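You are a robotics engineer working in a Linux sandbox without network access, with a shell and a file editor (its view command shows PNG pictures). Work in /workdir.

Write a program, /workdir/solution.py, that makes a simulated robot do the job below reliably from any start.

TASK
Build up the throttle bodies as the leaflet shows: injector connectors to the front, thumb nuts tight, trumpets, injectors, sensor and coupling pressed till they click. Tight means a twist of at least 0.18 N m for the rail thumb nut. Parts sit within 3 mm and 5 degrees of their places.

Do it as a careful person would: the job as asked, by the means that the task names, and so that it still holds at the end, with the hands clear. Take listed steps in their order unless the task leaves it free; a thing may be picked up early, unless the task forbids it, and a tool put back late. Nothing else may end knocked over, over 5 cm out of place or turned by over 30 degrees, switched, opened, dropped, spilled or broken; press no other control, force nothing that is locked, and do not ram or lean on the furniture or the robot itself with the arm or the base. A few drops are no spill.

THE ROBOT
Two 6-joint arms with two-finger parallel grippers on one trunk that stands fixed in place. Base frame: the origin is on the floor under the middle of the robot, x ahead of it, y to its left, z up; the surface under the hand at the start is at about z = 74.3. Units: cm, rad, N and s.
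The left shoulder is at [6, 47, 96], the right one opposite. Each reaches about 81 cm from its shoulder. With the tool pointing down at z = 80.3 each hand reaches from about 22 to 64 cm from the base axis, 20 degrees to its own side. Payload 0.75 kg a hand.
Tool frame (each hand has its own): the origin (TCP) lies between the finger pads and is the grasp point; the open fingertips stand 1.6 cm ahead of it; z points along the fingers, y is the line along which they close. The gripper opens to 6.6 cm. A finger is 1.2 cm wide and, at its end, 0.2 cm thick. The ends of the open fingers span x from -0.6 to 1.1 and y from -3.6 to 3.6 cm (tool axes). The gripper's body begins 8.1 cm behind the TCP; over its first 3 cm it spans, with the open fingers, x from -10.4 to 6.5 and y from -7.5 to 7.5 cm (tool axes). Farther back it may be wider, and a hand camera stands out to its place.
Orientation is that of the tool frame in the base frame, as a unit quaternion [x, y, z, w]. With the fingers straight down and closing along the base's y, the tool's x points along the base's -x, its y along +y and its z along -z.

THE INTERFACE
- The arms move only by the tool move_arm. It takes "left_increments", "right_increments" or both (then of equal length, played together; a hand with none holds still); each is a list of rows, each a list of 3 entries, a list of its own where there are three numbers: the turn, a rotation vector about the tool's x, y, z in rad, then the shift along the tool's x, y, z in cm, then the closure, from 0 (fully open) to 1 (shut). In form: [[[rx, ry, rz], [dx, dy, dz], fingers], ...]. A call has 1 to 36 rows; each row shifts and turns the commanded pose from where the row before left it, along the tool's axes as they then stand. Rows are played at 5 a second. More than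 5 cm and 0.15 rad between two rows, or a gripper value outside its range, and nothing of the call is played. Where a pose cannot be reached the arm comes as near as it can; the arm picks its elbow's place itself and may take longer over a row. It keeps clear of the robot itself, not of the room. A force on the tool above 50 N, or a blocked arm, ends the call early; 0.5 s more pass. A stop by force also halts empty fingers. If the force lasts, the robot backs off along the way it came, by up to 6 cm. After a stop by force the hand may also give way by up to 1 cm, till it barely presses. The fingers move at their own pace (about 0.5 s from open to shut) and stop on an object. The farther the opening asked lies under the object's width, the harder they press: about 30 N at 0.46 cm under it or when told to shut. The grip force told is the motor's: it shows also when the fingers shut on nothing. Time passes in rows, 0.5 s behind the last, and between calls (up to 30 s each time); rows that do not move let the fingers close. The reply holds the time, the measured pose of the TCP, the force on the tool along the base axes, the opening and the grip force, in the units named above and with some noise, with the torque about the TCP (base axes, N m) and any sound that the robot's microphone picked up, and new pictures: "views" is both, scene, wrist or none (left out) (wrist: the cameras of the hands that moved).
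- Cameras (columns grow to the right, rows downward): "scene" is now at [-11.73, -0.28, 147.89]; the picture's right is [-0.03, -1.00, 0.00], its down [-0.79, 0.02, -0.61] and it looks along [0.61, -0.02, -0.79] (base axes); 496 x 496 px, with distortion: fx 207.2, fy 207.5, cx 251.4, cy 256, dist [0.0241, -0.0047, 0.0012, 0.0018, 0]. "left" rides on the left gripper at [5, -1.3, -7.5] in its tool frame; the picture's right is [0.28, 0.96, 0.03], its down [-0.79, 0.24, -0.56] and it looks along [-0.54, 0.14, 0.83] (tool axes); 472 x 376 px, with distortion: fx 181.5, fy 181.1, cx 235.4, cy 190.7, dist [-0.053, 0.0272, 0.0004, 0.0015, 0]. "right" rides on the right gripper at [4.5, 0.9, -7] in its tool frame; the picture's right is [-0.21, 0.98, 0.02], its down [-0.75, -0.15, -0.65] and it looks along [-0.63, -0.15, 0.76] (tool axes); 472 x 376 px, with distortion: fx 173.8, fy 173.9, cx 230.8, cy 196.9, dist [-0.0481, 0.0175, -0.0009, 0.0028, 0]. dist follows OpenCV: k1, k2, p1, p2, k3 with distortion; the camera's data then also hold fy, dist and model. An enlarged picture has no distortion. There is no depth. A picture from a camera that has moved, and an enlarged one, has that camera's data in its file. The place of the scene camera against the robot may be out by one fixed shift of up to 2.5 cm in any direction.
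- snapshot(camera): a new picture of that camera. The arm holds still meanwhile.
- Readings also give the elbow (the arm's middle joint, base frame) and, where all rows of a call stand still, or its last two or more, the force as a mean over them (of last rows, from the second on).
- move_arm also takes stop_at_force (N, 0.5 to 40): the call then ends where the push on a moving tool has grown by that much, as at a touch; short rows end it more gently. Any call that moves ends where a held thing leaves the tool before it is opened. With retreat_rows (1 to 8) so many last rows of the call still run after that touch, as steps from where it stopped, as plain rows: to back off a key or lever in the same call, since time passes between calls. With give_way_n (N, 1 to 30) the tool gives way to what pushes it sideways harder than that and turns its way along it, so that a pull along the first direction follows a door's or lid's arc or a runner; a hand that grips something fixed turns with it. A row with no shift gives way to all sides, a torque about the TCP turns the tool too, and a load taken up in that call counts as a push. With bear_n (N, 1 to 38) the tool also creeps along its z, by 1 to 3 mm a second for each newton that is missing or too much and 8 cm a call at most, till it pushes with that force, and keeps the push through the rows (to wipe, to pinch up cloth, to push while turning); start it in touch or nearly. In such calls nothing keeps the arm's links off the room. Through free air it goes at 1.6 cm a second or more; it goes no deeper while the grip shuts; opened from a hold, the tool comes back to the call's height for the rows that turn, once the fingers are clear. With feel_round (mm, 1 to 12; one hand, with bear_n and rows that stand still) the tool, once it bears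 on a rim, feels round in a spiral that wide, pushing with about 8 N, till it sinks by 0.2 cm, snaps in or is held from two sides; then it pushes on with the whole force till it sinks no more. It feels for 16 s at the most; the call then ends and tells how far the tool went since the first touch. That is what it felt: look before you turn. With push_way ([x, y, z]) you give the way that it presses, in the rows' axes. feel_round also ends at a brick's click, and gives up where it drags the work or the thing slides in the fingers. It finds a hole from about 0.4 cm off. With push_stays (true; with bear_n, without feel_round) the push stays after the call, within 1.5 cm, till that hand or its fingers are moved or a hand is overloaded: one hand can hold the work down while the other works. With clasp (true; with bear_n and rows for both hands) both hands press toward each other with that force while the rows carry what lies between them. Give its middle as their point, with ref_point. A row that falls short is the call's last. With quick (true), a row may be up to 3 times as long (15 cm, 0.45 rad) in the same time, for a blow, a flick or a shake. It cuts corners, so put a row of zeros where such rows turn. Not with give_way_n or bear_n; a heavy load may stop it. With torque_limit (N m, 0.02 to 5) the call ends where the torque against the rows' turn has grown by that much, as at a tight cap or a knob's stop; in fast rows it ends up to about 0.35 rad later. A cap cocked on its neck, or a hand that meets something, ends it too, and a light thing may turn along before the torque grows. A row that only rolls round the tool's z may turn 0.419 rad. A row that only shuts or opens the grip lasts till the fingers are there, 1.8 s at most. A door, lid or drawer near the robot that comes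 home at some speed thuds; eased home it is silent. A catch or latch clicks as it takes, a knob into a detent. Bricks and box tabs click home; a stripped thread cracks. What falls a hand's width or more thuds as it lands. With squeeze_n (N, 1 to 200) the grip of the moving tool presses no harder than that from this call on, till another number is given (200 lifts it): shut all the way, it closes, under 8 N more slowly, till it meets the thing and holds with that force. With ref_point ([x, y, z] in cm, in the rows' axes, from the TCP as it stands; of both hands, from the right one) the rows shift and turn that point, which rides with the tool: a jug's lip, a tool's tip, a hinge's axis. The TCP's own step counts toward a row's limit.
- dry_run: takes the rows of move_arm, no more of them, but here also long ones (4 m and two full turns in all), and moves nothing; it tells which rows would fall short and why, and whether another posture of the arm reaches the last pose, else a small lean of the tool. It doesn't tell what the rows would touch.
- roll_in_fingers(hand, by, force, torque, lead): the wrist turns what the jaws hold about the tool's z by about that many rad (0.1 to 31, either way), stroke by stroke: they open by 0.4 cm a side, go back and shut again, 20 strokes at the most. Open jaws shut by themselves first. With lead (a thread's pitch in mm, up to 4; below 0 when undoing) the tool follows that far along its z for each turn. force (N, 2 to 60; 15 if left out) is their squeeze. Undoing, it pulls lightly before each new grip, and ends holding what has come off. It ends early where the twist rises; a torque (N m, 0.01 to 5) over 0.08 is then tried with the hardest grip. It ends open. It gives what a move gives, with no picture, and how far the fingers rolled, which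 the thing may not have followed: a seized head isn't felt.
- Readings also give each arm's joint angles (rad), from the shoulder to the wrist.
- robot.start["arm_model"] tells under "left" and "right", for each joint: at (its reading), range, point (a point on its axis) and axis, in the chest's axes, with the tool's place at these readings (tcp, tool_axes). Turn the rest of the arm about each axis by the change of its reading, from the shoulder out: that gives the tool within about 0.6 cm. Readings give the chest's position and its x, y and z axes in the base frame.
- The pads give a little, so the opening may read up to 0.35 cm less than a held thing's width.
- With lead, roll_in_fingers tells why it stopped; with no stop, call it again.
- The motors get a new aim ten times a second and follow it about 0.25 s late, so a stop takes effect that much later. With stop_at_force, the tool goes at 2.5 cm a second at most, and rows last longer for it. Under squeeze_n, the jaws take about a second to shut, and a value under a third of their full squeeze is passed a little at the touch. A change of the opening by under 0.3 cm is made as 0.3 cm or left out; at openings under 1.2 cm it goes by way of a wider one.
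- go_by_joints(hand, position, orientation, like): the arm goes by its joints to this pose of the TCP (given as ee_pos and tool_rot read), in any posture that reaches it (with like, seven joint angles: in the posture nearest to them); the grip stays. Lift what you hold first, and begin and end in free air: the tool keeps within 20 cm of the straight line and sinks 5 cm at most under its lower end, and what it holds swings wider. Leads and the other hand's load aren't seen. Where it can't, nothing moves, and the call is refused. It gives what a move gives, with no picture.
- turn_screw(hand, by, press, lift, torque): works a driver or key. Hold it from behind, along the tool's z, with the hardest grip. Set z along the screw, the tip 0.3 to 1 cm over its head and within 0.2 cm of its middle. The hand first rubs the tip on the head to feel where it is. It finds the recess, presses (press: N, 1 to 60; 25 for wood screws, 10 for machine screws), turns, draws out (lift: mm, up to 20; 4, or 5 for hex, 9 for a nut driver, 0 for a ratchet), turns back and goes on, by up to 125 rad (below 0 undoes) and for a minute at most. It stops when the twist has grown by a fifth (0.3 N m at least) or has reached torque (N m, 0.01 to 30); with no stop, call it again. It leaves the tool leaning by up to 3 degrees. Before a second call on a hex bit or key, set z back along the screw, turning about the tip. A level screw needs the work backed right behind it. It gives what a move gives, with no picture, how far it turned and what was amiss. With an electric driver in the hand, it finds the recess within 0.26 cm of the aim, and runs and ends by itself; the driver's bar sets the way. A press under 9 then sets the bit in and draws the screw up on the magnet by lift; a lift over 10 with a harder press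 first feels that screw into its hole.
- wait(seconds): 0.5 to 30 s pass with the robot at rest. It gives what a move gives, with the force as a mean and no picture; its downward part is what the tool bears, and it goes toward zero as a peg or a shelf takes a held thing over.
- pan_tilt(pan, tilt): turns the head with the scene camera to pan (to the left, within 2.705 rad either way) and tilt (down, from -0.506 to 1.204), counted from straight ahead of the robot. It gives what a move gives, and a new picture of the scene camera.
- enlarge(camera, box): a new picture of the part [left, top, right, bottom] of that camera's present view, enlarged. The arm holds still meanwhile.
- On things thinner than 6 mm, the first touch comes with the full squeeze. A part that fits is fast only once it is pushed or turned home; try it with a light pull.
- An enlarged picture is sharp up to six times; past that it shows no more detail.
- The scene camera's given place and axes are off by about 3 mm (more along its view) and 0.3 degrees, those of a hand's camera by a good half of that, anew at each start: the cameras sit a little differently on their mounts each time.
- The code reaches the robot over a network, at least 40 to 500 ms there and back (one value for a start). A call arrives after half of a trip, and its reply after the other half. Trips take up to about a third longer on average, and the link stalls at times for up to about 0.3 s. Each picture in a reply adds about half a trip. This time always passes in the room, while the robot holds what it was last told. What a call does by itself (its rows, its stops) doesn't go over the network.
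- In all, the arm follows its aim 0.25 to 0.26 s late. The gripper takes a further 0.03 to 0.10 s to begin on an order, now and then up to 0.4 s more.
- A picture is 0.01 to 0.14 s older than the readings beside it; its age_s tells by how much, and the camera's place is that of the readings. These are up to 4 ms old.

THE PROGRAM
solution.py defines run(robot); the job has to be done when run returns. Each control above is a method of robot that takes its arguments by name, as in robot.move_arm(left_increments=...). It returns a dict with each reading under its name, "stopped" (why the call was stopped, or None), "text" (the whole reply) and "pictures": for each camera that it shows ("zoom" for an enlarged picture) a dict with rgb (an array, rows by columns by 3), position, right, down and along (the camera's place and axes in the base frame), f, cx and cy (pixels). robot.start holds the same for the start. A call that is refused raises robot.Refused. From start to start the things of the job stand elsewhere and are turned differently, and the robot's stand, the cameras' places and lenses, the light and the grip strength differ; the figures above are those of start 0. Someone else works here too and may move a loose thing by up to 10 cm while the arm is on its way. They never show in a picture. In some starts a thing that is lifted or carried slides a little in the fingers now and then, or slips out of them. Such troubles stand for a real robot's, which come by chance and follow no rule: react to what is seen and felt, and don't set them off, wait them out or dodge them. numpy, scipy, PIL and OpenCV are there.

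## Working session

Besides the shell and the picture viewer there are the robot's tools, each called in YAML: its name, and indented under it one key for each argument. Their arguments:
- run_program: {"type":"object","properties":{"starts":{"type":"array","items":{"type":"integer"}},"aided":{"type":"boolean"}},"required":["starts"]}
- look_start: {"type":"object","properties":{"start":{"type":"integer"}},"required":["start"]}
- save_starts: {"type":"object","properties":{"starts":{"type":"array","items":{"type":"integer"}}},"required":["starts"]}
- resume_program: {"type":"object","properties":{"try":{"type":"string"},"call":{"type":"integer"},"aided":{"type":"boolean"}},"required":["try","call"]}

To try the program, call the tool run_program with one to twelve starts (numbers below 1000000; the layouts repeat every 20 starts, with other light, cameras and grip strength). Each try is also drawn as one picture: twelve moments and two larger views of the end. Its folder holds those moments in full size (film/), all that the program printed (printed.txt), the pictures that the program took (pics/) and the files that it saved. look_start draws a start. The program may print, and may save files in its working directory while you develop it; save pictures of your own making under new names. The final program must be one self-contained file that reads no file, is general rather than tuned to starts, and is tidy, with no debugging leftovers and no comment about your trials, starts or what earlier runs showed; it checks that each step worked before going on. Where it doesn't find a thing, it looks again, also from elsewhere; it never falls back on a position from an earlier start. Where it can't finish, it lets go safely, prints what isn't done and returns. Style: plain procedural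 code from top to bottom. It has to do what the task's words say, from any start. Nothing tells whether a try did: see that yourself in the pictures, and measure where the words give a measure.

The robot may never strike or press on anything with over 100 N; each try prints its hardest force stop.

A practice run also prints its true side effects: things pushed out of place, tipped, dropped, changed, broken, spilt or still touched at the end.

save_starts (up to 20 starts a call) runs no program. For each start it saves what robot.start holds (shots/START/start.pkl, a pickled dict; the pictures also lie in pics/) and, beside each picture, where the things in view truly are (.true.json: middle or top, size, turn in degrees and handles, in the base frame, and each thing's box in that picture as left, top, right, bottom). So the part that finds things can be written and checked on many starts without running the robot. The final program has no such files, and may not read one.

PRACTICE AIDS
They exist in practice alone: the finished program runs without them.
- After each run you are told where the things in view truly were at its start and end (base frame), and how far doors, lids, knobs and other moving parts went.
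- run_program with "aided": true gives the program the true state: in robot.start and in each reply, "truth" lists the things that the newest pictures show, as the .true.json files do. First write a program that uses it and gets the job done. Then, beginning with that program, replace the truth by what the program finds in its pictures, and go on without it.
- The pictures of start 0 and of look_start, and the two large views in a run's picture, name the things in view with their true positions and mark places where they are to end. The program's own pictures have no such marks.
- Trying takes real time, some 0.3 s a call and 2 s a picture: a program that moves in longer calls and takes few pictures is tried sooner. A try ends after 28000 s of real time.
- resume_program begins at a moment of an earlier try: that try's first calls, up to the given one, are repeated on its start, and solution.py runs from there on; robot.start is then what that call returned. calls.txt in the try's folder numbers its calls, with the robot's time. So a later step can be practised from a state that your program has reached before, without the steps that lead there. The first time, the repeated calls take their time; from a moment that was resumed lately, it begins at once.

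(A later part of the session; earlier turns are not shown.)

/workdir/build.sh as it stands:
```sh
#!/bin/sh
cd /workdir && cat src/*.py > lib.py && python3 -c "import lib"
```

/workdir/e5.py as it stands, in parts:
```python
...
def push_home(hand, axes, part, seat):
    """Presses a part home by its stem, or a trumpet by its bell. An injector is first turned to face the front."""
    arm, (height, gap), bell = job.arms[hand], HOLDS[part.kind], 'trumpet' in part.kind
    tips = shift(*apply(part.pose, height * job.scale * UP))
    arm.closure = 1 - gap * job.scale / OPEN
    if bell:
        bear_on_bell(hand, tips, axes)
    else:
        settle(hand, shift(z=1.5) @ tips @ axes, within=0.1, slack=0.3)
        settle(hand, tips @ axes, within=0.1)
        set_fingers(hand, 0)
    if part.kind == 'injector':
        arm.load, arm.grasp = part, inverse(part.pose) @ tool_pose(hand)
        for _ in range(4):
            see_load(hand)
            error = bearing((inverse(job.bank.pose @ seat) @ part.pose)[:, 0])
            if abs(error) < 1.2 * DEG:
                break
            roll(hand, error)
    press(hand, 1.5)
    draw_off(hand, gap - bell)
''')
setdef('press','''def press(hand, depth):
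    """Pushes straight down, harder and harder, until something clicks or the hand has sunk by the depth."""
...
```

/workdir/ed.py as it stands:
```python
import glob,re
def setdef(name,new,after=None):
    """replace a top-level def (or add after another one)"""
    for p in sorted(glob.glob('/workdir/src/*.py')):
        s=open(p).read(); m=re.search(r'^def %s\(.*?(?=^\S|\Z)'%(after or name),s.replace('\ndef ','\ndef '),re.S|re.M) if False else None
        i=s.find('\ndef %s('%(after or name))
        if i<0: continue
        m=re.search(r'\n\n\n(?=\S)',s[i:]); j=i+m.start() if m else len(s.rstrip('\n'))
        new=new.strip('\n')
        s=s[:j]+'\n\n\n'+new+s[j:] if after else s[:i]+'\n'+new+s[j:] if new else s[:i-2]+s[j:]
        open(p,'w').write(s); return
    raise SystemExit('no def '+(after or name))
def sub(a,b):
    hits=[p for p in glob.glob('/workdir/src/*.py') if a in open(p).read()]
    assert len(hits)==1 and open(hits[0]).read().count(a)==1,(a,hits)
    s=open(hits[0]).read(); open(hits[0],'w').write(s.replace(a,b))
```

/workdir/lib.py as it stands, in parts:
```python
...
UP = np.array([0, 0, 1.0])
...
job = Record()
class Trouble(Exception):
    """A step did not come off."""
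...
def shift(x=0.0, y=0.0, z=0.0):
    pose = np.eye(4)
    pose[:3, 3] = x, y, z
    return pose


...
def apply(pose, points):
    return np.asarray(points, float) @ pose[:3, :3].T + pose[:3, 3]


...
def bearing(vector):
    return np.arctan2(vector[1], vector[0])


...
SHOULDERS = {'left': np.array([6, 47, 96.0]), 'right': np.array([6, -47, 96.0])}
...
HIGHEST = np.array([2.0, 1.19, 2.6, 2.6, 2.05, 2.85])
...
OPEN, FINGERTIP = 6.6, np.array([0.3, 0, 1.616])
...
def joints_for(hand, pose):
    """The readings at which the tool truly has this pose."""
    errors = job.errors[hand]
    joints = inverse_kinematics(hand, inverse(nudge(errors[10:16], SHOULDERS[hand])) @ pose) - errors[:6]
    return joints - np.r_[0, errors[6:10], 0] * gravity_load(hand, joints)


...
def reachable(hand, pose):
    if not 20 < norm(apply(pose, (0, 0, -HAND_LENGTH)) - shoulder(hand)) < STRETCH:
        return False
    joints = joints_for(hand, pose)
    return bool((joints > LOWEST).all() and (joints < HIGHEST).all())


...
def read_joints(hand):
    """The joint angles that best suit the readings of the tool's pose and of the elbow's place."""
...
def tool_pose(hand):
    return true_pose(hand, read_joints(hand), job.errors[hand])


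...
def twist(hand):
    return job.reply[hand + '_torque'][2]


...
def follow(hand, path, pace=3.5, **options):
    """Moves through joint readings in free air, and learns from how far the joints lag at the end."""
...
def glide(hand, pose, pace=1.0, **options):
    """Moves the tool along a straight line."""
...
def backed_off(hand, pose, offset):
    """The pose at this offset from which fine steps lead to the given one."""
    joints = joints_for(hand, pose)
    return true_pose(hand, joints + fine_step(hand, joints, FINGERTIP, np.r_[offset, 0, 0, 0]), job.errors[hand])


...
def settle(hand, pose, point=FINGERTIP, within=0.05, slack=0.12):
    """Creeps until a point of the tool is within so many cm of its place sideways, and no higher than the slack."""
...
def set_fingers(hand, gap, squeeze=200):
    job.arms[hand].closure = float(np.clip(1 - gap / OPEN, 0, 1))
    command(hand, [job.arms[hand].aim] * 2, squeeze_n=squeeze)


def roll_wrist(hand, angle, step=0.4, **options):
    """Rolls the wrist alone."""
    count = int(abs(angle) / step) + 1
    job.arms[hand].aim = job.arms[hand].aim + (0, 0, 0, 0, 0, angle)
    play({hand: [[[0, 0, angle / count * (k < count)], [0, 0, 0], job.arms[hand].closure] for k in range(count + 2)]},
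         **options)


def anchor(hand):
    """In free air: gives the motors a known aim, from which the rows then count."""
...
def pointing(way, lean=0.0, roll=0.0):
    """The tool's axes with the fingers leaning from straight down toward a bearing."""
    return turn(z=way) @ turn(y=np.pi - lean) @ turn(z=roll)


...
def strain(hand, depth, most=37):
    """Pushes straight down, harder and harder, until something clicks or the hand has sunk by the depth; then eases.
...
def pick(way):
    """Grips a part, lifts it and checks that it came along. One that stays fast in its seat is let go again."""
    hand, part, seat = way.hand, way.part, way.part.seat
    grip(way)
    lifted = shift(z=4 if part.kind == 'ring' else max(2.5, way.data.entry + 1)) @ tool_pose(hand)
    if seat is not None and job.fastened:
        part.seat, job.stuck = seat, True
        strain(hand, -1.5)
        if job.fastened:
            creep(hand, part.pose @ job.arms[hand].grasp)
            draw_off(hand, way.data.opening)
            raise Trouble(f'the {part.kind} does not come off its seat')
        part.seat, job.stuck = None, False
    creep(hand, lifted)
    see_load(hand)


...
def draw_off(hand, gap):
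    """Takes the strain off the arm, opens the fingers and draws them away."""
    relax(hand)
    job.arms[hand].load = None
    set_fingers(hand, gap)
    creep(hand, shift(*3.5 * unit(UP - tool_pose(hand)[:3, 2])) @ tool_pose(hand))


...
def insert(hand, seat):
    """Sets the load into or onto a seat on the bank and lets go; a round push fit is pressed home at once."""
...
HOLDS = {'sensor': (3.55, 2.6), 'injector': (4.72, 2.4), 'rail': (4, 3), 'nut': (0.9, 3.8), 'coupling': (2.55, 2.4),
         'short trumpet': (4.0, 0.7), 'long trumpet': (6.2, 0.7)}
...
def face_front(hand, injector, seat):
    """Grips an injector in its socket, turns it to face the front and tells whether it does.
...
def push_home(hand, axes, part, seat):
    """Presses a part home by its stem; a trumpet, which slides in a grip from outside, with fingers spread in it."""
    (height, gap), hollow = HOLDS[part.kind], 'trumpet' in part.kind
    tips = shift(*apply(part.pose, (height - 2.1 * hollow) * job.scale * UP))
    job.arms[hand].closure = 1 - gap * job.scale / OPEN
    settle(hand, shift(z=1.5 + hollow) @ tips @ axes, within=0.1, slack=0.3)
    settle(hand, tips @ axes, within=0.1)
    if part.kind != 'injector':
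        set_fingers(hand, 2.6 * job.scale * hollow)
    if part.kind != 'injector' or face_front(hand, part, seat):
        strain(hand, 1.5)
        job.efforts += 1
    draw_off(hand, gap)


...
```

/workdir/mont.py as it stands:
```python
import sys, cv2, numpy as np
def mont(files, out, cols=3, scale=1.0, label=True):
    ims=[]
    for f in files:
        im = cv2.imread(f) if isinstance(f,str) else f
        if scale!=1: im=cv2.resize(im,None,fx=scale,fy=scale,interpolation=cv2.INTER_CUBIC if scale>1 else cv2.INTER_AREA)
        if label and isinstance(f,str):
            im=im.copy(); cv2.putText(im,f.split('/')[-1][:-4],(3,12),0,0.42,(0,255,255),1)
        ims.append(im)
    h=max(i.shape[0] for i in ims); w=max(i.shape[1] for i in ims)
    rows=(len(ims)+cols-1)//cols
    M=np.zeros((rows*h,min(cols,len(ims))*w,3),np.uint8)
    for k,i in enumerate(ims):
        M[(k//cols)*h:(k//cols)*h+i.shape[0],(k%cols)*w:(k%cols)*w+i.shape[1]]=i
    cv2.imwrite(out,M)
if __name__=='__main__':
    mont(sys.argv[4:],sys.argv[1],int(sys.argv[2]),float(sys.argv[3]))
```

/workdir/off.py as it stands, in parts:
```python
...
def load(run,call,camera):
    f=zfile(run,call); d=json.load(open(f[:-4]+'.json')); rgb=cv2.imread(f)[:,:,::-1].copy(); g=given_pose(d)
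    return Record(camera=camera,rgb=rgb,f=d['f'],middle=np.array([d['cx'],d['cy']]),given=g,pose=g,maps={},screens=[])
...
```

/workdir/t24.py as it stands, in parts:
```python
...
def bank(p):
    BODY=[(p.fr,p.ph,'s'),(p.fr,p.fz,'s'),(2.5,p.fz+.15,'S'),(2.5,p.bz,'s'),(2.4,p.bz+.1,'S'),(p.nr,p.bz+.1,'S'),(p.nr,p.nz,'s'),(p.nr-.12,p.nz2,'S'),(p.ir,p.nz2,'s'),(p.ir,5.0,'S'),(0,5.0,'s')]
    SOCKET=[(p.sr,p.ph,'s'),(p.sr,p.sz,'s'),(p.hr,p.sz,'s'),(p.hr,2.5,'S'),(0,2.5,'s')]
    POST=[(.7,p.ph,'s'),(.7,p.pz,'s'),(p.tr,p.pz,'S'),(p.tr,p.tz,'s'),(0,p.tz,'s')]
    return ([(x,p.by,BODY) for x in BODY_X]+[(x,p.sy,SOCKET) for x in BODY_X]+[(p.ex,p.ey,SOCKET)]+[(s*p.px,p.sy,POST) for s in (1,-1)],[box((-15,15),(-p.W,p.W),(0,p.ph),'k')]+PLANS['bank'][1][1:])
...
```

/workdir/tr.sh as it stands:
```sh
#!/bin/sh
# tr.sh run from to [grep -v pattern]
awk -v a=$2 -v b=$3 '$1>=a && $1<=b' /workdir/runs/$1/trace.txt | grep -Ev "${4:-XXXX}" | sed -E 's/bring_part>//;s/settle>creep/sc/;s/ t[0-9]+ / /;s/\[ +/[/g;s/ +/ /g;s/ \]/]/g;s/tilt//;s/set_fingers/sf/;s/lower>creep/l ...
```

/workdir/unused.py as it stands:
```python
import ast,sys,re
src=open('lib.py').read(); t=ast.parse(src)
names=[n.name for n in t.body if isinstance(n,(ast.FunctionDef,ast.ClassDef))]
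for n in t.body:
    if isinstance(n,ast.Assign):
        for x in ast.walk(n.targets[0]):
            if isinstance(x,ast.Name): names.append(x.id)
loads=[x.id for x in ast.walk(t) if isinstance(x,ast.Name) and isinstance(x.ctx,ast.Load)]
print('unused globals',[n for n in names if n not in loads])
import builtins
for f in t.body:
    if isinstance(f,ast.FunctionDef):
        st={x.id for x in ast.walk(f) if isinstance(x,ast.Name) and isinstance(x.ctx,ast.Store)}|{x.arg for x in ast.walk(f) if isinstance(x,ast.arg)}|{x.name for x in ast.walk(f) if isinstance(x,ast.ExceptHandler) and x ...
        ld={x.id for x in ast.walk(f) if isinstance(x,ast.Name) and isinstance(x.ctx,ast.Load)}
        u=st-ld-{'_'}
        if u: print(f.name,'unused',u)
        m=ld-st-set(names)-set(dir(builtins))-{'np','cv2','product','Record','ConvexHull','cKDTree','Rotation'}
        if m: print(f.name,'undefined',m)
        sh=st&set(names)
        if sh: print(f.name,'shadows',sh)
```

```bash
cd /workdir; ./tr.sh 078_start379 675 725 'SEE' | cut -c1-110 | head -60; grep -E "SITS rail|MARK 4" runs/078_start375/trace.txt runs/078_start379/trace.txt; python3 - <<'E'
import pickle,sys
sys.path.insert(0,'/workdir')
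from dv import *
import glob
for f in sorted(glob.glob('runs/078*/log.pkl')):
    st=pickle.load(open(f,'rb'))['states']['5'][1]
    print(f[5:17],round(st['scale'],3),round(8.8*st['scale'],2),st['errors']['left'][16:19],st['errors']['right'][16:19])
E
```

```text
675 tighten>roll_wrist r - p[11.24 -3.53 9.11] [0.3 0.3] yaw-165.6 F[-1 -1 0] gap2.4 g33.1 T0.12 
676 tighten>sf r - p[11.22 -3.56 9.11] [0.2 0.2] yaw-165.7 F[-2 -2 -1] gap3.78 g0.1 T0.0 
677 tighten>roll_wrist r - p[11.56 -3.14 9.1] [0.5 0.3] yaw101.6 F[-2 -3 1] gap3.78 g0.2 T0.0 
678 tighten>sf r - p[11.52 -3.14 9.11] [0.4 0.3] yaw101.9 F[-1 -1 0] gap2.4 g32.4 T-0.05 
679 tighten>roll_wrist r - p[11.29 -3.53 9.06] [0.4 0.4] yaw-166.0 F[0 -1 0] gap2.4 g32.7 T0.08 
680 tighten>sf r - p[11.25 -3.55 9.07] [0.3 0.3] yaw-166.2 F[-2 -2 -1] gap3.81 g0.0 T0.07 
681 tighten>roll_wrist r - p[11.52 -3.14 9.1] [0.4 0.3] yaw102.2 F[-1 -2 0] gap3.81 g0.1 T0.01 
682 tighten>sf r - p[11.51 -3.15 9.1] [0.4 0.3] yaw102.2 F[-1 -1 0] gap2.4 g33.3 T-0.03 
683 tighten>roll_wrist r - p[11.28 -3.53 9.05] [0.8 0.3] yaw-166.4 F[-2 -3 0] gap2.4 g32.9 T0.04 
684 tighten>sf r - p[11.29 -3.5 9.05] [0.8 0.3] yaw-166.4 F[-1 -1 0] gap3.81 g0.0 T-0.01 
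685 tighten>roll_wrist r - p[11.52 -3.18 9.05] [0.8 0.2] yaw102.8 F[-2 -2 0] gap3.81 g0.0 T0.0 
686 tighten>sf r - p[11.52 -3.18 9.05] [0.8 0.2] yaw102.8 F[-3 -1 0] gap2.4 g33.2 T-0.05 
687 EVENT move_arm {'stopped in row 12 (right hand)': 'the torque grew by the amount asked; the commanded pose
687 tighten>roll_wrist r - p[11.88 -3.64 9.02] [0.8 0.2] yaw-31.6 F[-1 -2 5] gap2.4 g33.0 T-0.07 
688 tighten>roll_wrist r - p[11.88 -3.65 9.02] [0.8 0.2] yaw-33.5 F[-1 -2 3] gap2.4 g32.5 T0.11 
689 tighten>roll_wrist r - p[11.87 -3.67 9.02] [0.8 0.2] yaw-37.1 F[0 -2 3] gap2.4 g32.8 T-0.03 
690 tighten>roll_wrist r - p[11.85 -3.68 9.02] [0.8 0.2] yaw-39.2 F[0 0 2] gap2.4 g33.1 T0.07 
691 tighten>roll_wrist r - p[11.84 -3.69 9.02] [0.8 0.2] yaw-42.7 F[1 1 5] gap2.4 g32.2 T0.06 
692 tighten>roll_wrist r - p[11.83 -3.71 9.02] [0.8 0.2] yaw-45.2 F[0 0 5] gap2.4 g32.8 T0.09 
693 tighten>roll_wrist r - p[11.82 -3.71 9.02] [0.8 0.2] yaw-47.5 F[0 0 6] gap2.4 g33.1 T0.12 
694 tighten>roll_wrist r - p[11.81 -3.73 9.02] [0.8 0.2] yaw-50.8 F[-1 -1 3] gap2.4 g33.3 T0.15 
695 tighten>roll_wrist r - p[11.79 -3.74 9.02] [0.8 0.1] yaw-53.6 F[-1 0 2] gap2.4 g32.7 T0.12 
696 tighten>roll_wrist r - p[11.78 -3.75 9.02] [0.8 0.2] yaw-56.2 F[-1 0 2] gap2.4 g33.0 T0.18 
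697 tighten>roll_wrist r - p[11.77 -3.76 9.02] [0.8 0.2] yaw-59.3 F[-1 -2 4] gap2.4 g32.8 T0.12 
698 tighten>roll_wrist r - p[11.75 -3.77 9.02] [0.8 0.2] yaw-61.7 F[-1 0 3] gap2.4 g32.6 T0.21 
699 tighten>roll_wrist r - p[11.74 -3.78 9.02] [0.8 0.1] yaw-64.4 F[0 1 3] gap2.4 g33.1 T0.21 
700 tighten>roll_wrist r - p[11.74 -3.77 9.02] [0.8 0.2] yaw-64.4 F[-1 1 0] gap2.4 g32.9 T-0.19 
701 tighten>sf r - p[11.88 -3.65 9.06] [0.7 -0.1] yaw-63.2 F[-1 -2 2] gap3.75 g0.1 T0.04 
702 tighten>roll_wrist r - p[11.58 -3.14 9.04] [0.5 0.2] yaw101.7 F[1 0 0] gap3.81 g0.1 T-0.06 
703 tighten>sf r - p[11.54 -3.15 9.03] [0.5 0.2] yaw102.1 F[-1 -2 1] gap2.46 g33.0 T-0.13 
704 EVENT move_arm {'stopped in row 3 (right hand)': 'the torque grew by the amount asked; the commanded pose 
704 tighten>roll_wrist r - p[11.63 -3.13 9.03] [0.5 0.2] yaw88.3 F[-1 0 1] gap2.46 g32.5 T-0.27 
705 tighten>roll_wrist r - p[11.63 -3.13 9.03] [0.5 0.2] yaw88.2 F[-2 -3 0] gap2.46 g32.8 T0.25 
706 tighten>roll_wrist r - p[11.64 -3.13 9.03] [0.5 0.2] yaw85.2 F[-1 -2 0] gap2.46 g33.6 T0.34 
707 tighten>roll_wrist r - p[11.64 -3.13 9.03] [0.5 0.2] yaw85.2 F[0 0 0] gap2.46 g32.9 T-0.21 
708 tighten>sf r - p[11.63 -3.14 9.03] [0.4 0.2] yaw86.3 F[0 0 0] gap3.75 g0.1 T0.03 
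709 tighten>glide r - p[11.21 -2.91 13.88] [-0.5 1.] yaw87.6 F[-1 -1 -5] gap3.75 g0.0 T-0.02 
710 MARK 6
712 survey>park>travel r - p[52.97 5.97 26.48] [0.1 0.8] yaw-111.1 F[2 -1 4] gap3.75 g0.0 T0.02 
716 pick>grip>travel l - p[-25.23 4.99 5.22] [27.6 -7.3] yaw168.7 F[1 0 3] gap4.51 g0.0 T-0.15 
718 grip>sc l - p[-23.79 3.99 3.34] [29.4 -8.6] yaw167.9 F[0 1 4] gap3.0 g0.0 T-0.14 
719 grip>sc l - p[-23.28 3.92 1.71] [29.9 -7.9] yaw167.8 F[-1 2 3] gap3.0 g0.2 T-0.21 
720 grip>sc l - p[-22.81 3.87 0.53] [30.2 -7.5] yaw168.1 F[-2 2 2] gap3.0 g0.0 T-0.07 
721 pick>grip>sf l - p[-22.86 3.84 0.5] [30. -7.6] yaw168.1 F[-4 3 6] gap1.7 g32.8 T-0.02 
722 pick>creep l coupling p[-21.74 3.78 3.44] [-77.4 12.6] yaw-102.6 F[4 -2 -6] gap1.7 g33.6 T0.14 
725 insert>line_up>travel l coupling p[-0.15 -3.34 11.39] [0.9 -0.4] yaw29.8 F[0 1 2] gap1.7 g33.4 T-0.18 
runs/078_start375/trace.txt:433 SITS rail [ 0.08 -3.09  6.38] [-0.7 -1.2] 0.5
runs/078_start375/trace.txt:433 MARK 4
runs/078_start379/trace.txt:510 SITS rail [ 0.01 -3.31  6.36] [-0.6  0.5] -0.1
runs/078_start379/trace.txt:510 MARK 4
078_start367 0.952 8.38 [-0.07  0.08  0.14] [ 0.15  0.   -0.22]
078_start371 0.926 8.15 [-0.02  0.34 -0.13] [ 0.1  -0.16 -0.42]
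078_start373 0.924 8.13 [-0.15 -0.06 -0.01] [ 0.07 -0.16  0.19]
078_start374 0.98 8.63 [ 0.07 -0.06 -0.23] [-0.2  -0.17  0.1 ]
078_start375 0.929 8.18 [ 0.14 -0.17 -0.03] [ 0.1   0.08 -0.38]
078_start376 0.955 8.41 [ 0.07 -0.1  -0.04] [ 0.11 -0.18 -0.06]
078_start377 0.973 8.56 [-0.17  0.12  0.15] [ 0.11 -0.04 -0.19]
078_start378 0.999 8.79 [-0.03  0.05 -0.02] [-0.05  0.08 -0.21]
078_start379 0.99 8.71 [-0.12 -0.07  0.03] [-0.12 -0.18 -0.13]
078_start380 0.992 8.73 [-0.09  0.02 -0.  ] [ 0.16 -0.26 -0.23]
078_start389 0.934 8.22 [ 0.03  0.16 -0.15] [-0.06 -0.17  0.07]
078_start391 0.928 8.16 [ 0.09  0.03 -0.28] [-0.04 -0.22 -0.24]
```

```bash
cd /workdir; cat > tmp/e.py <<'E'
import sys; sys.path.insert(0,'/workdir')
from ed import *
setdef('tighten','''def wring(hand, idle):
    """Grips a nut and turns it on in small steps; gives the highest twist that is felt above the idle one."""
    set_fingers(hand, 0)
    gain = 0.0
    for _ in range(12):
        if gain < 0.28 and read_joints(hand)[5] < HIGHEST[5] - 0.1:
            roll_wrist(hand, 0.05)
            gain = max(gain, twist(hand) - idle)
    roll_wrist(hand, -0.04)
    set_fingers(hand, HOLDS['nut'][1])
    roll_wrist(hand, -read_joints(hand)[5])
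    return gain


def tighten(hand, seat):
    """Runs a nut down its stud stroke by stroke, and tells whether the twist has risen to well over 0.18 N m.

    That counts only with a fresh grip, since fingertips that the nut has drawn down onto the rail resist as well.
    """
    (height, gap), running = HOLDS['nut'], []
    spot = apply(job.bank.pose @ seat, height * UP)
    pose = shift(*spot) @ pointing(bearing(spot - SHOULDERS[hand]), 0, -2.5) @ shift(z=-FINGERTIP[2])
    if not reachable(hand, pose):
        raise Trouble('no hand reaches the nut from straight above')
    job.arms[hand].closure = 1 - gap / OPEN
    follow(hand, [joints_for(hand, backed_off(hand, pose, 3.5 * UP))])
    settle(hand, shift(z=2.2) @ pose, np.zeros(3), within=0.15, slack=0.3)
    settle(hand, pose, np.zeros(3), within=0.1)
    try:
        for _ in range(14):
            set_fingers(hand, 0)
            roll_wrist(hand, 2.2 - read_joints(hand)[5], step=0.25, torque_limit=0.12)
            running.append(twist(hand))
            set_fingers(hand, gap)
            roll_wrist(hand, -2.5 - read_joints(hand)[5])
    except Trouble:
        if 'torque' not in str(job.reply['stopped']):
            raise
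    for fresh in (False, True, True, True):
        gain = wring(hand, np.median(running[:5] or [0.07]))
        if fresh and not 0.12 < gain < 0.28:
            break
    glide(hand, shift(z=4) @ tool_pose(hand))
    anchor(hand)
    return gain > 0.2
''')
E
python3 tmp/e.py; ./build.sh; awk 'length>120' lib.py; ./tr.sh 078_start380 255 335 'see_bank' | head -100
```

```text
255 grip>sc l - p[-34.93 30.65 4.71] [20.7 10.] yaw-154.1 F[1 0 -2] gap2.44 g0.1 T-0.02 
256 pick>grip>sf l - p[-34.92 30.68 4.75] [20.7 10.1] yaw-154.2 F[-3 0 -1] gap1.43 g33.2 T0.08 
257 pick>creep l injector p[-34.97 30.94 3.1] [0.2 -1.] yaw-3.8 F[8 -1 -4] gap1.43 g33.4 T0.06 
258 SEE see_load l injector [0.04 0.13 0.17 0.75 3.31 -2.76] q 0.78
260 insert>line_up>travel l injector p[7.77 -3.54 5.76] [-0.9 -0.5] yaw-0.2 F[0 -2 3] gap1.43 g32.7 T0.04 
262 SEE see_load l injector [-0. 0.01 0.02 -0.01 -0.34 1.76] q 0.73
263 dab>sc l injector p[7.16 -3.59 4.] [-1.5 -0.7] yaw0.2 F[-1 1 3] gap1.43 g32.9 T0.07 
264 dab>sc l injector p[7.5 -3.4 3.9] [-2.3 -0.4] yaw-0.3 F[0 0 1] gap1.43 g32.9 T0.01 
265 dab>lo l injector p[7.41 -3.36 3.61] [-2.2 -0.7] yaw-0.4 F[-1 5 1] gap1.43 g33.2 T0.03 
266 dab>lo l injector p[7.31 -3.23 3.38] [-1.9 -0.9] yaw0.1 F[-2 5 2] gap1.43 g32.9 T0.01 
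267 dab>lo l injector p[7.42 -3.35 2.96] [-2.1 -0.7] yaw0.0 F[1 1 2] gap1.43 g33.3 T-0.01 
268 insert>dab>relax l injector p[7.38 -3.35 2.95] [-2. -0.7] yaw0.2 F[0 2 -1] gap1.45 g33.3 T-0.04 
269 SEE see_load l injector [-0.03 0.01 0.13 -4.33 -2.57 0.44] q 0.76
270 insert>draw_off>relax l injector p[7.55 -3.26 3.12] [-6.3 -3.3] yaw0.4 F[0 2 -1] gap1.45 g33.3 T-0.04 
271 insert>draw_off>sf l - p[7.34 -3.42 7.09] [22.2 15.4] yaw-149.6 F[-1 3 -2] gap2.44 g0.1 T0.0 
272 insert>draw_off>creep l - p[6.75 -3.81 10.68] [21.4 15.5] yaw-149.0 F[3 -8 -3] gap2.44 g0.1 T0.0 
274 hover>park>travel l - p[-64.39 5.19 26.43] [0.4 1.4] yaw-69.6 F[1 1 4] gap2.44 g0.0 T-0.05 
276 inspect>hover>travel r - p[7.62 -3.66 11.51] [-1.2 2.1] yaw8.3 F[1 1 3] gap5.45 g0.1 T-0.02 
278 SEE inspect r injector [0.17 -0.1 -1.49 6.78 2.96 -12.41] q 0.75
278 SITS injector [7.35 -3.38 2.44] [0.2 0.4] -11.8
279 push_home>sc r - p[7.56 -3.54 8.41] [-1.3 0.9] yaw8.2 F[0 0 2] gap2.37 g0.0 T0.04 
280 push_home>sc r - p[7.36 -3.39 8.39] [-1.7 1.3] yaw8.2 F[0 1 2] gap2.37 g0.1 T-0.01 
281 push_home>sc r - p[7.39 -3.33 7.12] [-1. 1.2] yaw8.2 F[-1 0 2] gap2.37 g0.0 T-0.05 
282 push_home>face_front>sf r - p[7.39 -3.29 7.08] [-1.1 1.4] yaw8.2 F[0 0 2] gap0.83 g5.6 T0.02 
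283 SEE face_front r injector [0.06 0.05 -0.13 -0.6 -0.55 -0.83] q 0.75
284 push_home>face_front>roll_wrist r - p[7.38 -3.24 7.07] [-1.2 1.] yaw20.3 F[-2 -2 2] gap0.83 g6.0 T-0.04 
285 SEE face_front r injector [0. -0.01 0.02 -0.3 0.9 -0.15] q 0.76
286 push_home>face_front>sf r - p[7.37 -3.26 7.07] [-1.2 0.9] yaw20.9 F[-1 -1 3] gap0.76 g17.9 T0.05 
287 SEE face_front r injector [-0.02 -0.01 -0.03 0.02 -0.3 0.59] q 0.8
288 push_home>strain r - p[7.38 -3.31 7.05] [-1.2 0.8] yaw20.7 F[-1 -1 7] gap0.76 g17.4 T-0.05 
289 push_home>strain r - p[7.48 -3.34 7.] [-0.7 0.8] yaw20.6 F[-1 -1 11] gap0.76 g17.7 T-0.03 
290 push_home>strain r - p[7.52 -3.35 6.81] [-0.7 0.9] yaw20.7 F[2 3 13] gap0.78 g18.7 T-0.03 
291 push_home>strain r - p[7.57 -3.4 6.48] [-0.5 0.8] yaw20.7 F[2 2 13] gap0.78 g18.7 T-0.04 
292 push_home>strain r - p[7.58 -3.39 6.46] [-0.5 0.8] yaw20.7 F[1 1 16] gap0.78 g18.3 T-0.01 
293 EVENT move_arm {'heard': 'snap'} 
293 push_home>strain r - p[7.49 -3.31 6.39] [-0.5 1.3] yaw20.6 F[4 5 16] gap0.81 g19.7 T0.0 snap
294 push_home>strain>relax r - p[7.46 -3.31 6.4] [-0.6 1.3] yaw20.7 F[0 -2 0] gap0.81 g19.3 T0.02 
295 push_home>draw_off>relax r - p[7.46 -3.3 6.41] [-0.5 1.3] yaw20.7 F[1 0 -1] gap0.81 g19.2 T-0.03 
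296 push_home>draw_off>sf r - p[7.49 -3.33 6.41] [-0.4 1.3] yaw20.7 F[-2 -4 -1] gap2.39 g0.0 T-0.03 
297 push_home>draw_off>creep r - p[7.57 -3.4 9.81] [-1.4 2.3] yaw20.7 F[2 4 -3] gap2.39 g0.1 T-0.01 
298 inspect>hover>travel r - p[7.69 -3.72 11.44] [-1.8 1.3] yaw8.8 F[1 1 3] gap5.5 g0.1 T-0.01 
300 SEE inspect r injector [-0.01 -0.07 -1.7 0.14 0.28 16.91] q 0.73
300 SITS injector [7.35 -3.38 2.28] [0.1 0.7] 5.1
301 pick>grip>travel r - p[7.67 -3.5 11.77] [-2. 0.7] yaw5.1 F[1 3 2] gap4.51 g0.0 T0.02 
303 grip>sc r - p[7.59 -3.53 9.72] [-1.1 -0.] yaw5.0 F[-2 -3 2] gap2.39 g0.0 T0.01 
304 grip>sc r - p[7.26 -3.26 9.73] [-2.1 0.3] yaw5.1 F[2 3 3] gap2.39 g0.0 T0.0 
305 grip>sc r - p[7.54 -3.36 8.1] [-0.4 -0.4] yaw4.9 F[-2 -2 2] gap2.39 g0.1 T-0.03 
306 grip>sc r - p[7.44 -3.35 6.97] [-0.2 -0.6] yaw5.1 F[-2 -3 2] gap2.39 g0.0 T-0.04 
307 pick>grip>sf r - p[7.33 -3.29 6.9] [-0.5 -0.5] yaw5.2 F[-2 -4 2] gap0.83 g6.5 T-0.03 
308 pick>grip>sf r - p[7.33 -3.29 6.9] [-0.5 -0.5] yaw5.2 F[-3 -3 2] gap0.76 g18.2 T0.02 
309 pick>strain r injector p[7.35 -3.39 2.29] [0.1 0.7] yaw5.1 F[-4 -5 -2] gap0.76 g17.4 T0.07 
310 pick>strain r injector p[7.35 -3.39 2.29] [0.1 0.7] yaw5.1 F[-2 -2 -3] gap0.76 g17.9 T0.02 
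311 pick>strain r injector p[7.34 -3.4 2.29] [0.1 0.7] yaw5.2 F[-1 -2 -8] gap0.76 g17.6 T-0.01 
312 pick>strain r injector p[7.34 -3.41 2.3] [0.1 0.7] yaw5.2 F[-3 -5 -11] gap0.76 g17.3 T0.0 
313 pick>strain r injector p[7.34 -3.39 2.31] [0.1 0.7] yaw5.1 F[-1 -3 -11] gap0.76 g18.0 T0.0 
314 pick>strain r injector p[7.33 -3.39 2.31] [0.1 0.7] yaw5.1 F[-1 -2 -12] gap0.76 g18.0 T0.01 
315 pick>strain r injector p[7.33 -3.37 2.38] [0. 0.8] yaw5.1 F[-2 -4 -14] gap0.76 g17.5 T0.02 
316 pick>strain r injector p[7.27 -3.28 2.54] [0.3 0.7] yaw4.9 F[-1 -3 -15] gap0.76 g17.8 T0.0 
317 pick>strain r injector p[7.14 -3.04 3.1] [0.5 -0.1] yaw5.1 F[-1 -4 -15] gap0.76 g18.0 T0.04 
318 EVENT move_arm {'stopped in row 3 (right hand)': 'the held thing left the tool; the commanded pose is now the measured one'} stopped in 
318 pick>strain r injector p[5.72 -2.37 5.05] [3.7 -1.6] yaw5.2 F[-1 0 -5] gap0.0 g26.1 T0.04 
318 PRINT Trying again: a move was stopped: stopped in row 3 (right hand): the held thing left the tool; the commanded pose is now the measu
320 recover>relax r injector p[5.72 -2.4 5.1] [3.9 -1.4] yaw5.2 F[0 2 -3] gap0.0 g25.6 T0.02 
321 recover>sf r - p[6. -2.48 9.74] [-4.3 1.5] yaw5.3 F[0 1 -3] gap0.0 g25.9 T0.02 
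322 recover>glide r - p[5.78 -2.41 17.01] [-5.5 1.9] yaw5.1 F[-1 -1 -4] gap0.0 g25.5 T-0.02 
325 survey>park>travel r - p[52.52 6.64 26.62] [-0.3 0.5] yaw-109.9 F[2 -1 4] gap0.0 g25.5 T0.01 
328 SEE bank_in s bank [0.44 0.33 0.02 0. 0.01 -0.49] q 0.67
330 inspect>hover>travel r - p[7.58 -3.49 11.64] [-1.8 1.6] yaw9.6 F[1 2 4] gap5.5 g0.0 T-0.06 
332 SEE inspect r injector [-0.02 0.08 -1.71 -0.16 0.26 0.3] q 0.73
332 SITS injector [7.36 -3.39 2.27] [-0. 0.9] 5.4
332 PRINT The injector has clicked home 5 degrees askew and cannot be pulled off.
332 MARK 1
334 survey>park>travel r - p[52.68 6.89 26.58] [-0.4 0.6] yaw-109.6 F[0 0 4] gap5.5 g0.0 T0.02 
```

```bash
cd /workdir; cat > injstat.py <<'E'
import glob,re,sys
import numpy as np
num=lambda s:[float(x) for x in re.findall(r'-?\d+\.?\d*',s)]
for f in sorted(glob.glob('runs/%s*/trace.txt'%sys.argv[1])):
    L=open(f).read().split('\n'); out=[]; P=[]
    for l in L:
        if 'SITS injector' in l:
            if P:
                P=np.array(P); d=P[:,:3]-P[0,:3]; yaw=np.radians(P[0,5]); R=np.array([[np.cos(yaw),np.sin(yaw)],[-np.sin(yaw),np.cos(yaw)]]); e=d[:,:2]@R.T
                out.append('push n%d dx[%.2f %.2f] dy[%.2f %.2f] dz%.2f F%d lean%.0f'%(len(P),e[:,0].min(),e[:,0].max(),e[:,1].min(),e[:,1].max(),d[:,2].min(),P[:,8].max(),np.hypot(*P[0,3:5]))); P=[]
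            out.append('S%s'%l.split()[-1]+' z%.2f'%num(l[l.index('['):])[2])
        if 'push_home>strain' in l and 'relax' not in l and out or 'face_front>set_f' in l and not P and out: P.append(num(l[l.index('p['):]))
        if 'snap' in l and 'EVENT' in l and out: out.append('snap')
        if 'MARK' in l:
            if out: print(f[14:17],l.split()[0],' '.join(out))
            out=[];P=[]
E
python3 injstat.py 078
```

```text
367 323 S-8.0 z2.42 snap push n5 dx[-0.01 0.01] dy[-0.03 0.04] dz-0.29 F15 lean1 S1.7 z2.30
367 384 S-9.0 z2.33 snap push n4 dx[-0.05 0.03] dy[0.00 0.09] dz-0.29 F12 lean1 S0.1 z2.29
367 438 S-6.5 z2.36 snap push n5 dx[-0.05 0.08] dy[-0.04 0.02] dz-0.32 F17 lean2 S1.0 z2.23
371 289 S-12.7 z2.25 snap push n9 dx[-0.03 0.20] dy[-0.07 0.02] dz-0.40 F27 lean1 S-2.0 z2.11
371 348 S-11.4 z2.31 snap push n7 dx[-0.08 0.00] dy[-0.00 0.02] dz-0.13 F26 lean1 S-1.2 z2.12
371 469 S157.1 z2.40 S-1.0 z2.39 snap push n8 dx[-0.03 0.03] dy[-0.04 0.00] dz-0.17 F30 lean1 S-0.9 z2.20
373 311 S16.2 z2.30 snap push n7 dx[-0.02 0.02] dy[-0.07 0.00] dz-0.12 F26 lean1 S0.0 z2.16
373 381 S-2.3 z2.31 snap push n8 dx[-0.05 0.17] dy[-0.05 0.01] dz-0.71 F26 lean2 S-3.6 z2.13
373 489 S90.3 z2.32 S3.0 z2.33 snap push n8 dx[-0.02 0.00] dy[0.00 0.11] dz-0.15 F29 lean1 S-0.3 z2.36
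374 271 S-7.2 z2.40 snap push n8 dx[-0.04 0.05] dy[-0.07 0.03] dz-0.55 F25 lean3 S2.3 z2.27
374 349 S-11.9 z2.42 snap push n8 dx[-0.05 0.18] dy[-0.05 0.00] dz-0.54 F24 lean4 S-2.3 z2.31
374 441 S83.5 z2.58 S2.9 z2.47 snap push n6 dx[-0.00 0.13] dy[-0.03 0.10] dz-0.70 F20 lean3 S-3.6 z2.48
375 263 S-0.4 z2.47 snap push n7 dx[-0.04 0.01] dy[0.00 0.11] dz-0.13 F23 lean2 S-0.7 z2.34
375 320 S-5.5 z2.33 snap push n8 dx[-0.05 0.00] dy[0.00 0.06] dz-0.25 F27 lean1 S-0.6 z2.09
375 378 S-1.2 z2.45 snap push n7 dx[-0.01 0.02] dy[-0.05 0.00] dz-0.09 F26 lean1 S-0.1 z2.27
376 315 S-0.3 z2.60 snap push n4 dx[-0.00 0.04] dy[-0.01 0.02] dz-0.11 F15 lean3 S0.7 z2.34
376 376 S-1.8 z2.38 snap push n3 dx[-0.01 0.01] dy[-0.00 0.04] dz-0.08 F11 lean3 S-2.0 z2.24
376 444 S3.2 z2.52 snap push n4 dx[-0.03 0.00] dy[-0.00 0.06] dz-0.15 F17 lean1 S0.4 z2.42
377 257 S-6.4 z2.47 snap push n8 dx[0.00 0.09] dy[-0.04 0.08] dz-0.18 F28 lean2 S0.8 z2.24
377 314 S-9.1 z2.37 snap push n4 dx[0.00 0.06] dy[-0.07 0.00] dz-0.10 F17 lean2 S-0.8 z2.23
377 367 S-11.0 z2.52 snap push n4 dx[-0.00 0.02] dy[0.00 0.09] dz-0.10 F17 lean1 S0.0 z2.60
378 276 S-2.1 z2.49 snap push n9 dx[-0.04 0.10] dy[-0.06 0.06] dz-0.43 F30 lean2 S-0.8 z2.40
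378 340 S2.5 z2.42 snap push n10 dx[-0.03 0.13] dy[-0.10 0.00] dz-0.12 F24 lean2 S0.7 z2.37
378 408 S0.1 z2.43 snap push n10 dx[0.00 0.11] dy[0.00 0.16] dz-0.26 F20 lean1 S-0.3 z2.37
379 305 S3.5 z2.54 snap push n9 dx[-0.03 0.03] dy[-0.09 0.00] dz-0.13 F31 lean2 S-0.8 z2.44
379 376 S9.6 z2.49 snap push n8 dx[-0.02 0.02] dy[-0.00 0.05] dz-0.10 F30 lean1 S0.8 z2.37
379 444 S0.5 z2.48 snap push n8 dx[-0.03 0.04] dy[-0.10 0.00] dz-0.20 F29 lean10 S1.3 z2.43
380 332 S-11.8 z2.44 snap push n7 dx[-0.01 0.17] dy[-0.13 0.00] dz-0.69 F16 lean2 S5.1 z2.28 S5.4 z2.27
380 420 S-38.0 z2.48 S-13.5 z2.48 snap push n6 dx[-0.06 0.07] dy[0.00 0.06] dz-0.50 F21 lean0 S-1.5 z2.26
380 481 S-0.6 z2.66 snap push n6 dx[-0.10 0.15] dy[-0.01 0.14] dz-0.69 F17 lean1 S-2.7 z2.61
389 450 S-12.6 z2.25 snap push n8 dx[-0.02 0.05] dy[-0.00 0.14] dz-0.15 F27 lean3 S1.0 z2.16
389 549 S-121.2 z2.26 S-1.1 z2.43 snap push n6 dx[-0.01 0.01] dy[-0.04 0.00] dz-0.11 F21 lean2 S-0.0 z2.14
389 652 S-146.4 z2.42 S-0.9 z2.37 snap push n6 dx[-0.05 0.03] dy[-0.01 0.02] dz-0.14 F21 lean2 S-1.4 z2.49
391 285 S-0.0 z2.25 snap push n8 dx[0.00 0.05] dy[-0.00 0.11] dz-0.17 F29 lean2 S1.0 z2.06
391 347 S-6.0 z2.27 snap push n7 dx[-0.02 0.01] dy[-0.02 0.00] dz-0.17 F26 lean2 S-0.3 z2.22
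391 446 S161.0 z2.43 S-0.9 z2.42 snap push n7 dx[-0.09 0.02] dy[-0.14 0.00] dz-0.15 F24 lean1 S-0.3 z2.26
```

```bash
cd /workdir; grep -n -B1 -A6 "'injector'" src/b_shapes.py | head -30; sed -n 1,45p src/g_plan.py
```

```text
78-                        (0.9, 3.4, 'k'), (0.6, 3.4, 'k'), (0.6, 4.1, 'y'), (0.5, 4.2, 'y'), (0, 4.2, 'y')])], []),
79:    'injector': ([(0, 0, [(0, 0, 's'), (0.33, 0, 's'), (0.33, 1.2, 'S'), (0.8, 1.2, 's'), (0.8, 2.4, 's'),
80-                          (0.8, 4.1, 'g'), (0.7, 4.2, 'g'), (0.45, 4.2, 'g'), (0.45, 4.75, 's'), (0.45, 4.97, 'n'),
81-                          (0.45, 5.24, 's'), (0.3, 5.4, 's'), (0, 5.4, 's')])],
82-                 [box((-0.57, 0.57), (-1.9, -0.6), (2.83, 3.75), 'k')]),
83-    'rail': ([(0, 0, [(0.4, 2.0, 's'), (0.4, 3.1, 's'), (0.29, 3.2, 's'), (0, 3.2, 's')])]
84-             + [(x, 0, [(0.35, 2.01, 's'), (0, 2.01, 's')]) for x in STUD_X],
85-             [box((-12.78, 12.78), (-1, 1), (0, 2.0), 'r')]),
# ---------------------------------------------------------------- planning

# Per part: the height at which it is gripped; how far the fingertips reach past that; its width there; the opening
# that clears it; how far above its seat it first meets the bank; and below what height it has entered.
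PARTS = {
    'sensor': Record(grip=2.4, bite=0.7, width=2.2, opening=3.4, entry=1.2, entered=0.8),
    'injector': Record(grip=4.9, bite=0.5, width=1.25, opening=2.4, entry=1.2, entered=0.8),
    'rail': Record(grip=1.4, bite=0.8, width=2.0, opening=3.2, entry=3.6, entered=2.6),
    'nut': Record(grip=1.0, bite=0.55, width=2.55, opening=3.8, entry=1.6, entered=1.25),
    'coupling': Record(grip=1.5, bite=0.7, width=1.8, opening=3.0, entry=1.2, entered=1.0),
    'ring': Record(grip=0.4, bite=0.25, width=4.6, opening=0.5, entry=0, entered=0),
    'short trumpet': Record(grip=3.85, bite=1.0, width=5.5, opening=6.6, entry=1.0, entered=0.7),
    'long trumpet': Record(grip=6.05, bite=1.0, width=5.5, opening=6.6, entry=1.0, entered=0.7),
}
NIPPLE = Record(grip=2.7, bite=0.4, width=0.8, opening=2.4, entry=0)
STEM = Record(grip=5.15, bite=0.45, width=1.25, opening=2.4, entry=1.2)
TUBE = Record(grip=1.6, bite=0.8, width=4.6, opening=6.6, entry=0)
BELLY = Record(grip=1.8, bite=0.5, width=4.6, opening=5.8, entry=0)
HOOK = Record(grip=0.4, bite=0.25, width=2.9, opening=0.5, entry=0)
NECK = 1.7
TABLE_SIDE = 62  # how far the table surely reaches to either side of the middle of the laid-out parts


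def hand_shape(gap):
    """The hand behind its fingers' ends, roughly."""
    key = 'hand', round(gap, 1)
    if key not in job.shapes:
        blocks = [box((-2.6, 2.8), (side * (gap / 2 + 0.3), side * (gap / 2 + 2.3)), (-8, -3), 'k') for side in (1, -1)]
        blocks += [box((-3, 3), (-7.5, 7.5), (-10, -8.1), 'k'), box((-10.4, -3), (-2.6, 2.6), (-12, -8.1), 'k'),
                   box((3.3, 7), (-3, 3), (-10, -6.8), 'k'), box((-3, 3), (-3, 3), (-23, -10), 'k')]
        job.shapes[key] = make_shape([], blocks, mesh=2.0)
    return job.shapes[key]


def surroundings(*left_out):
    """A search tree of the skins of all things but these."""
    return cKDTree(np.vstack([apply(thing.pose, shape_of(thing.kind).cloud) for thing in job.things
                              if not any(thing is other for other in left_out)]))


def distance(tree, points, limit=2.5):
    return min(limit, tree.query(points, distance_upper_bound=limit)[0].min())


def deck_room(hand, points):
```

```bash
cd /workdir; cat > tmp/e.py <<'E'
import sys; sys.path.insert(0,'/workdir')
from ed import *
sub('''    if part.kind != 'injector':
        set_fingers(hand, 2.6 * job.scale * hollow)
    if part.kind != 'injector' or face_front(hand, part, seat):
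        strain(hand, 1.5)
        job.efforts += 1
    draw_off(hand, gap)
''','''    if part.kind == 'injector':
        for depth in (0.18, 0.2, 0.25, 1.5):
            if job.fastened or not face_front(hand, part, seat):
                break
            strain(hand, depth)
            job.efforts += depth > 1
    else:
        set_fingers(hand, 2.6 * job.scale * hollow)
        strain(hand, 1.5)
        job.efforts += 1
    draw_off(hand, gap)
''')
sub('''    """Presses a part home by its stem; a trumpet, which slides in a grip from outside, with fingers spread in it."""
''','''    """Presses a part home by its stem; a trumpet, which slides in a grip from outside, with fingers spread in it.

    Fingers that slide down an injector turn it, so it is pressed by short stretches and set right before each.
    """
''')
sub('''        part.seat, job.stuck = seat, True
        strain(hand, -1.5)
''','''        part.seat, job.stuck = seat, True
        set_fingers(hand, 0)
        strain(hand, -1.5)
''')
E
python3 tmp/e.py; ./build.sh; awk 'length>120' lib.py; python3 unused.py; cp wrap.py solution.py; cat wrap.py; df -h /workdir | tail -1
```

```text
unused globals ['run']
import sys; sys.path.insert(0,'/workdir')
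from dv import *
def run(robot): whole(robot)
/dev/vda        252G   27G   56G  33% /
```

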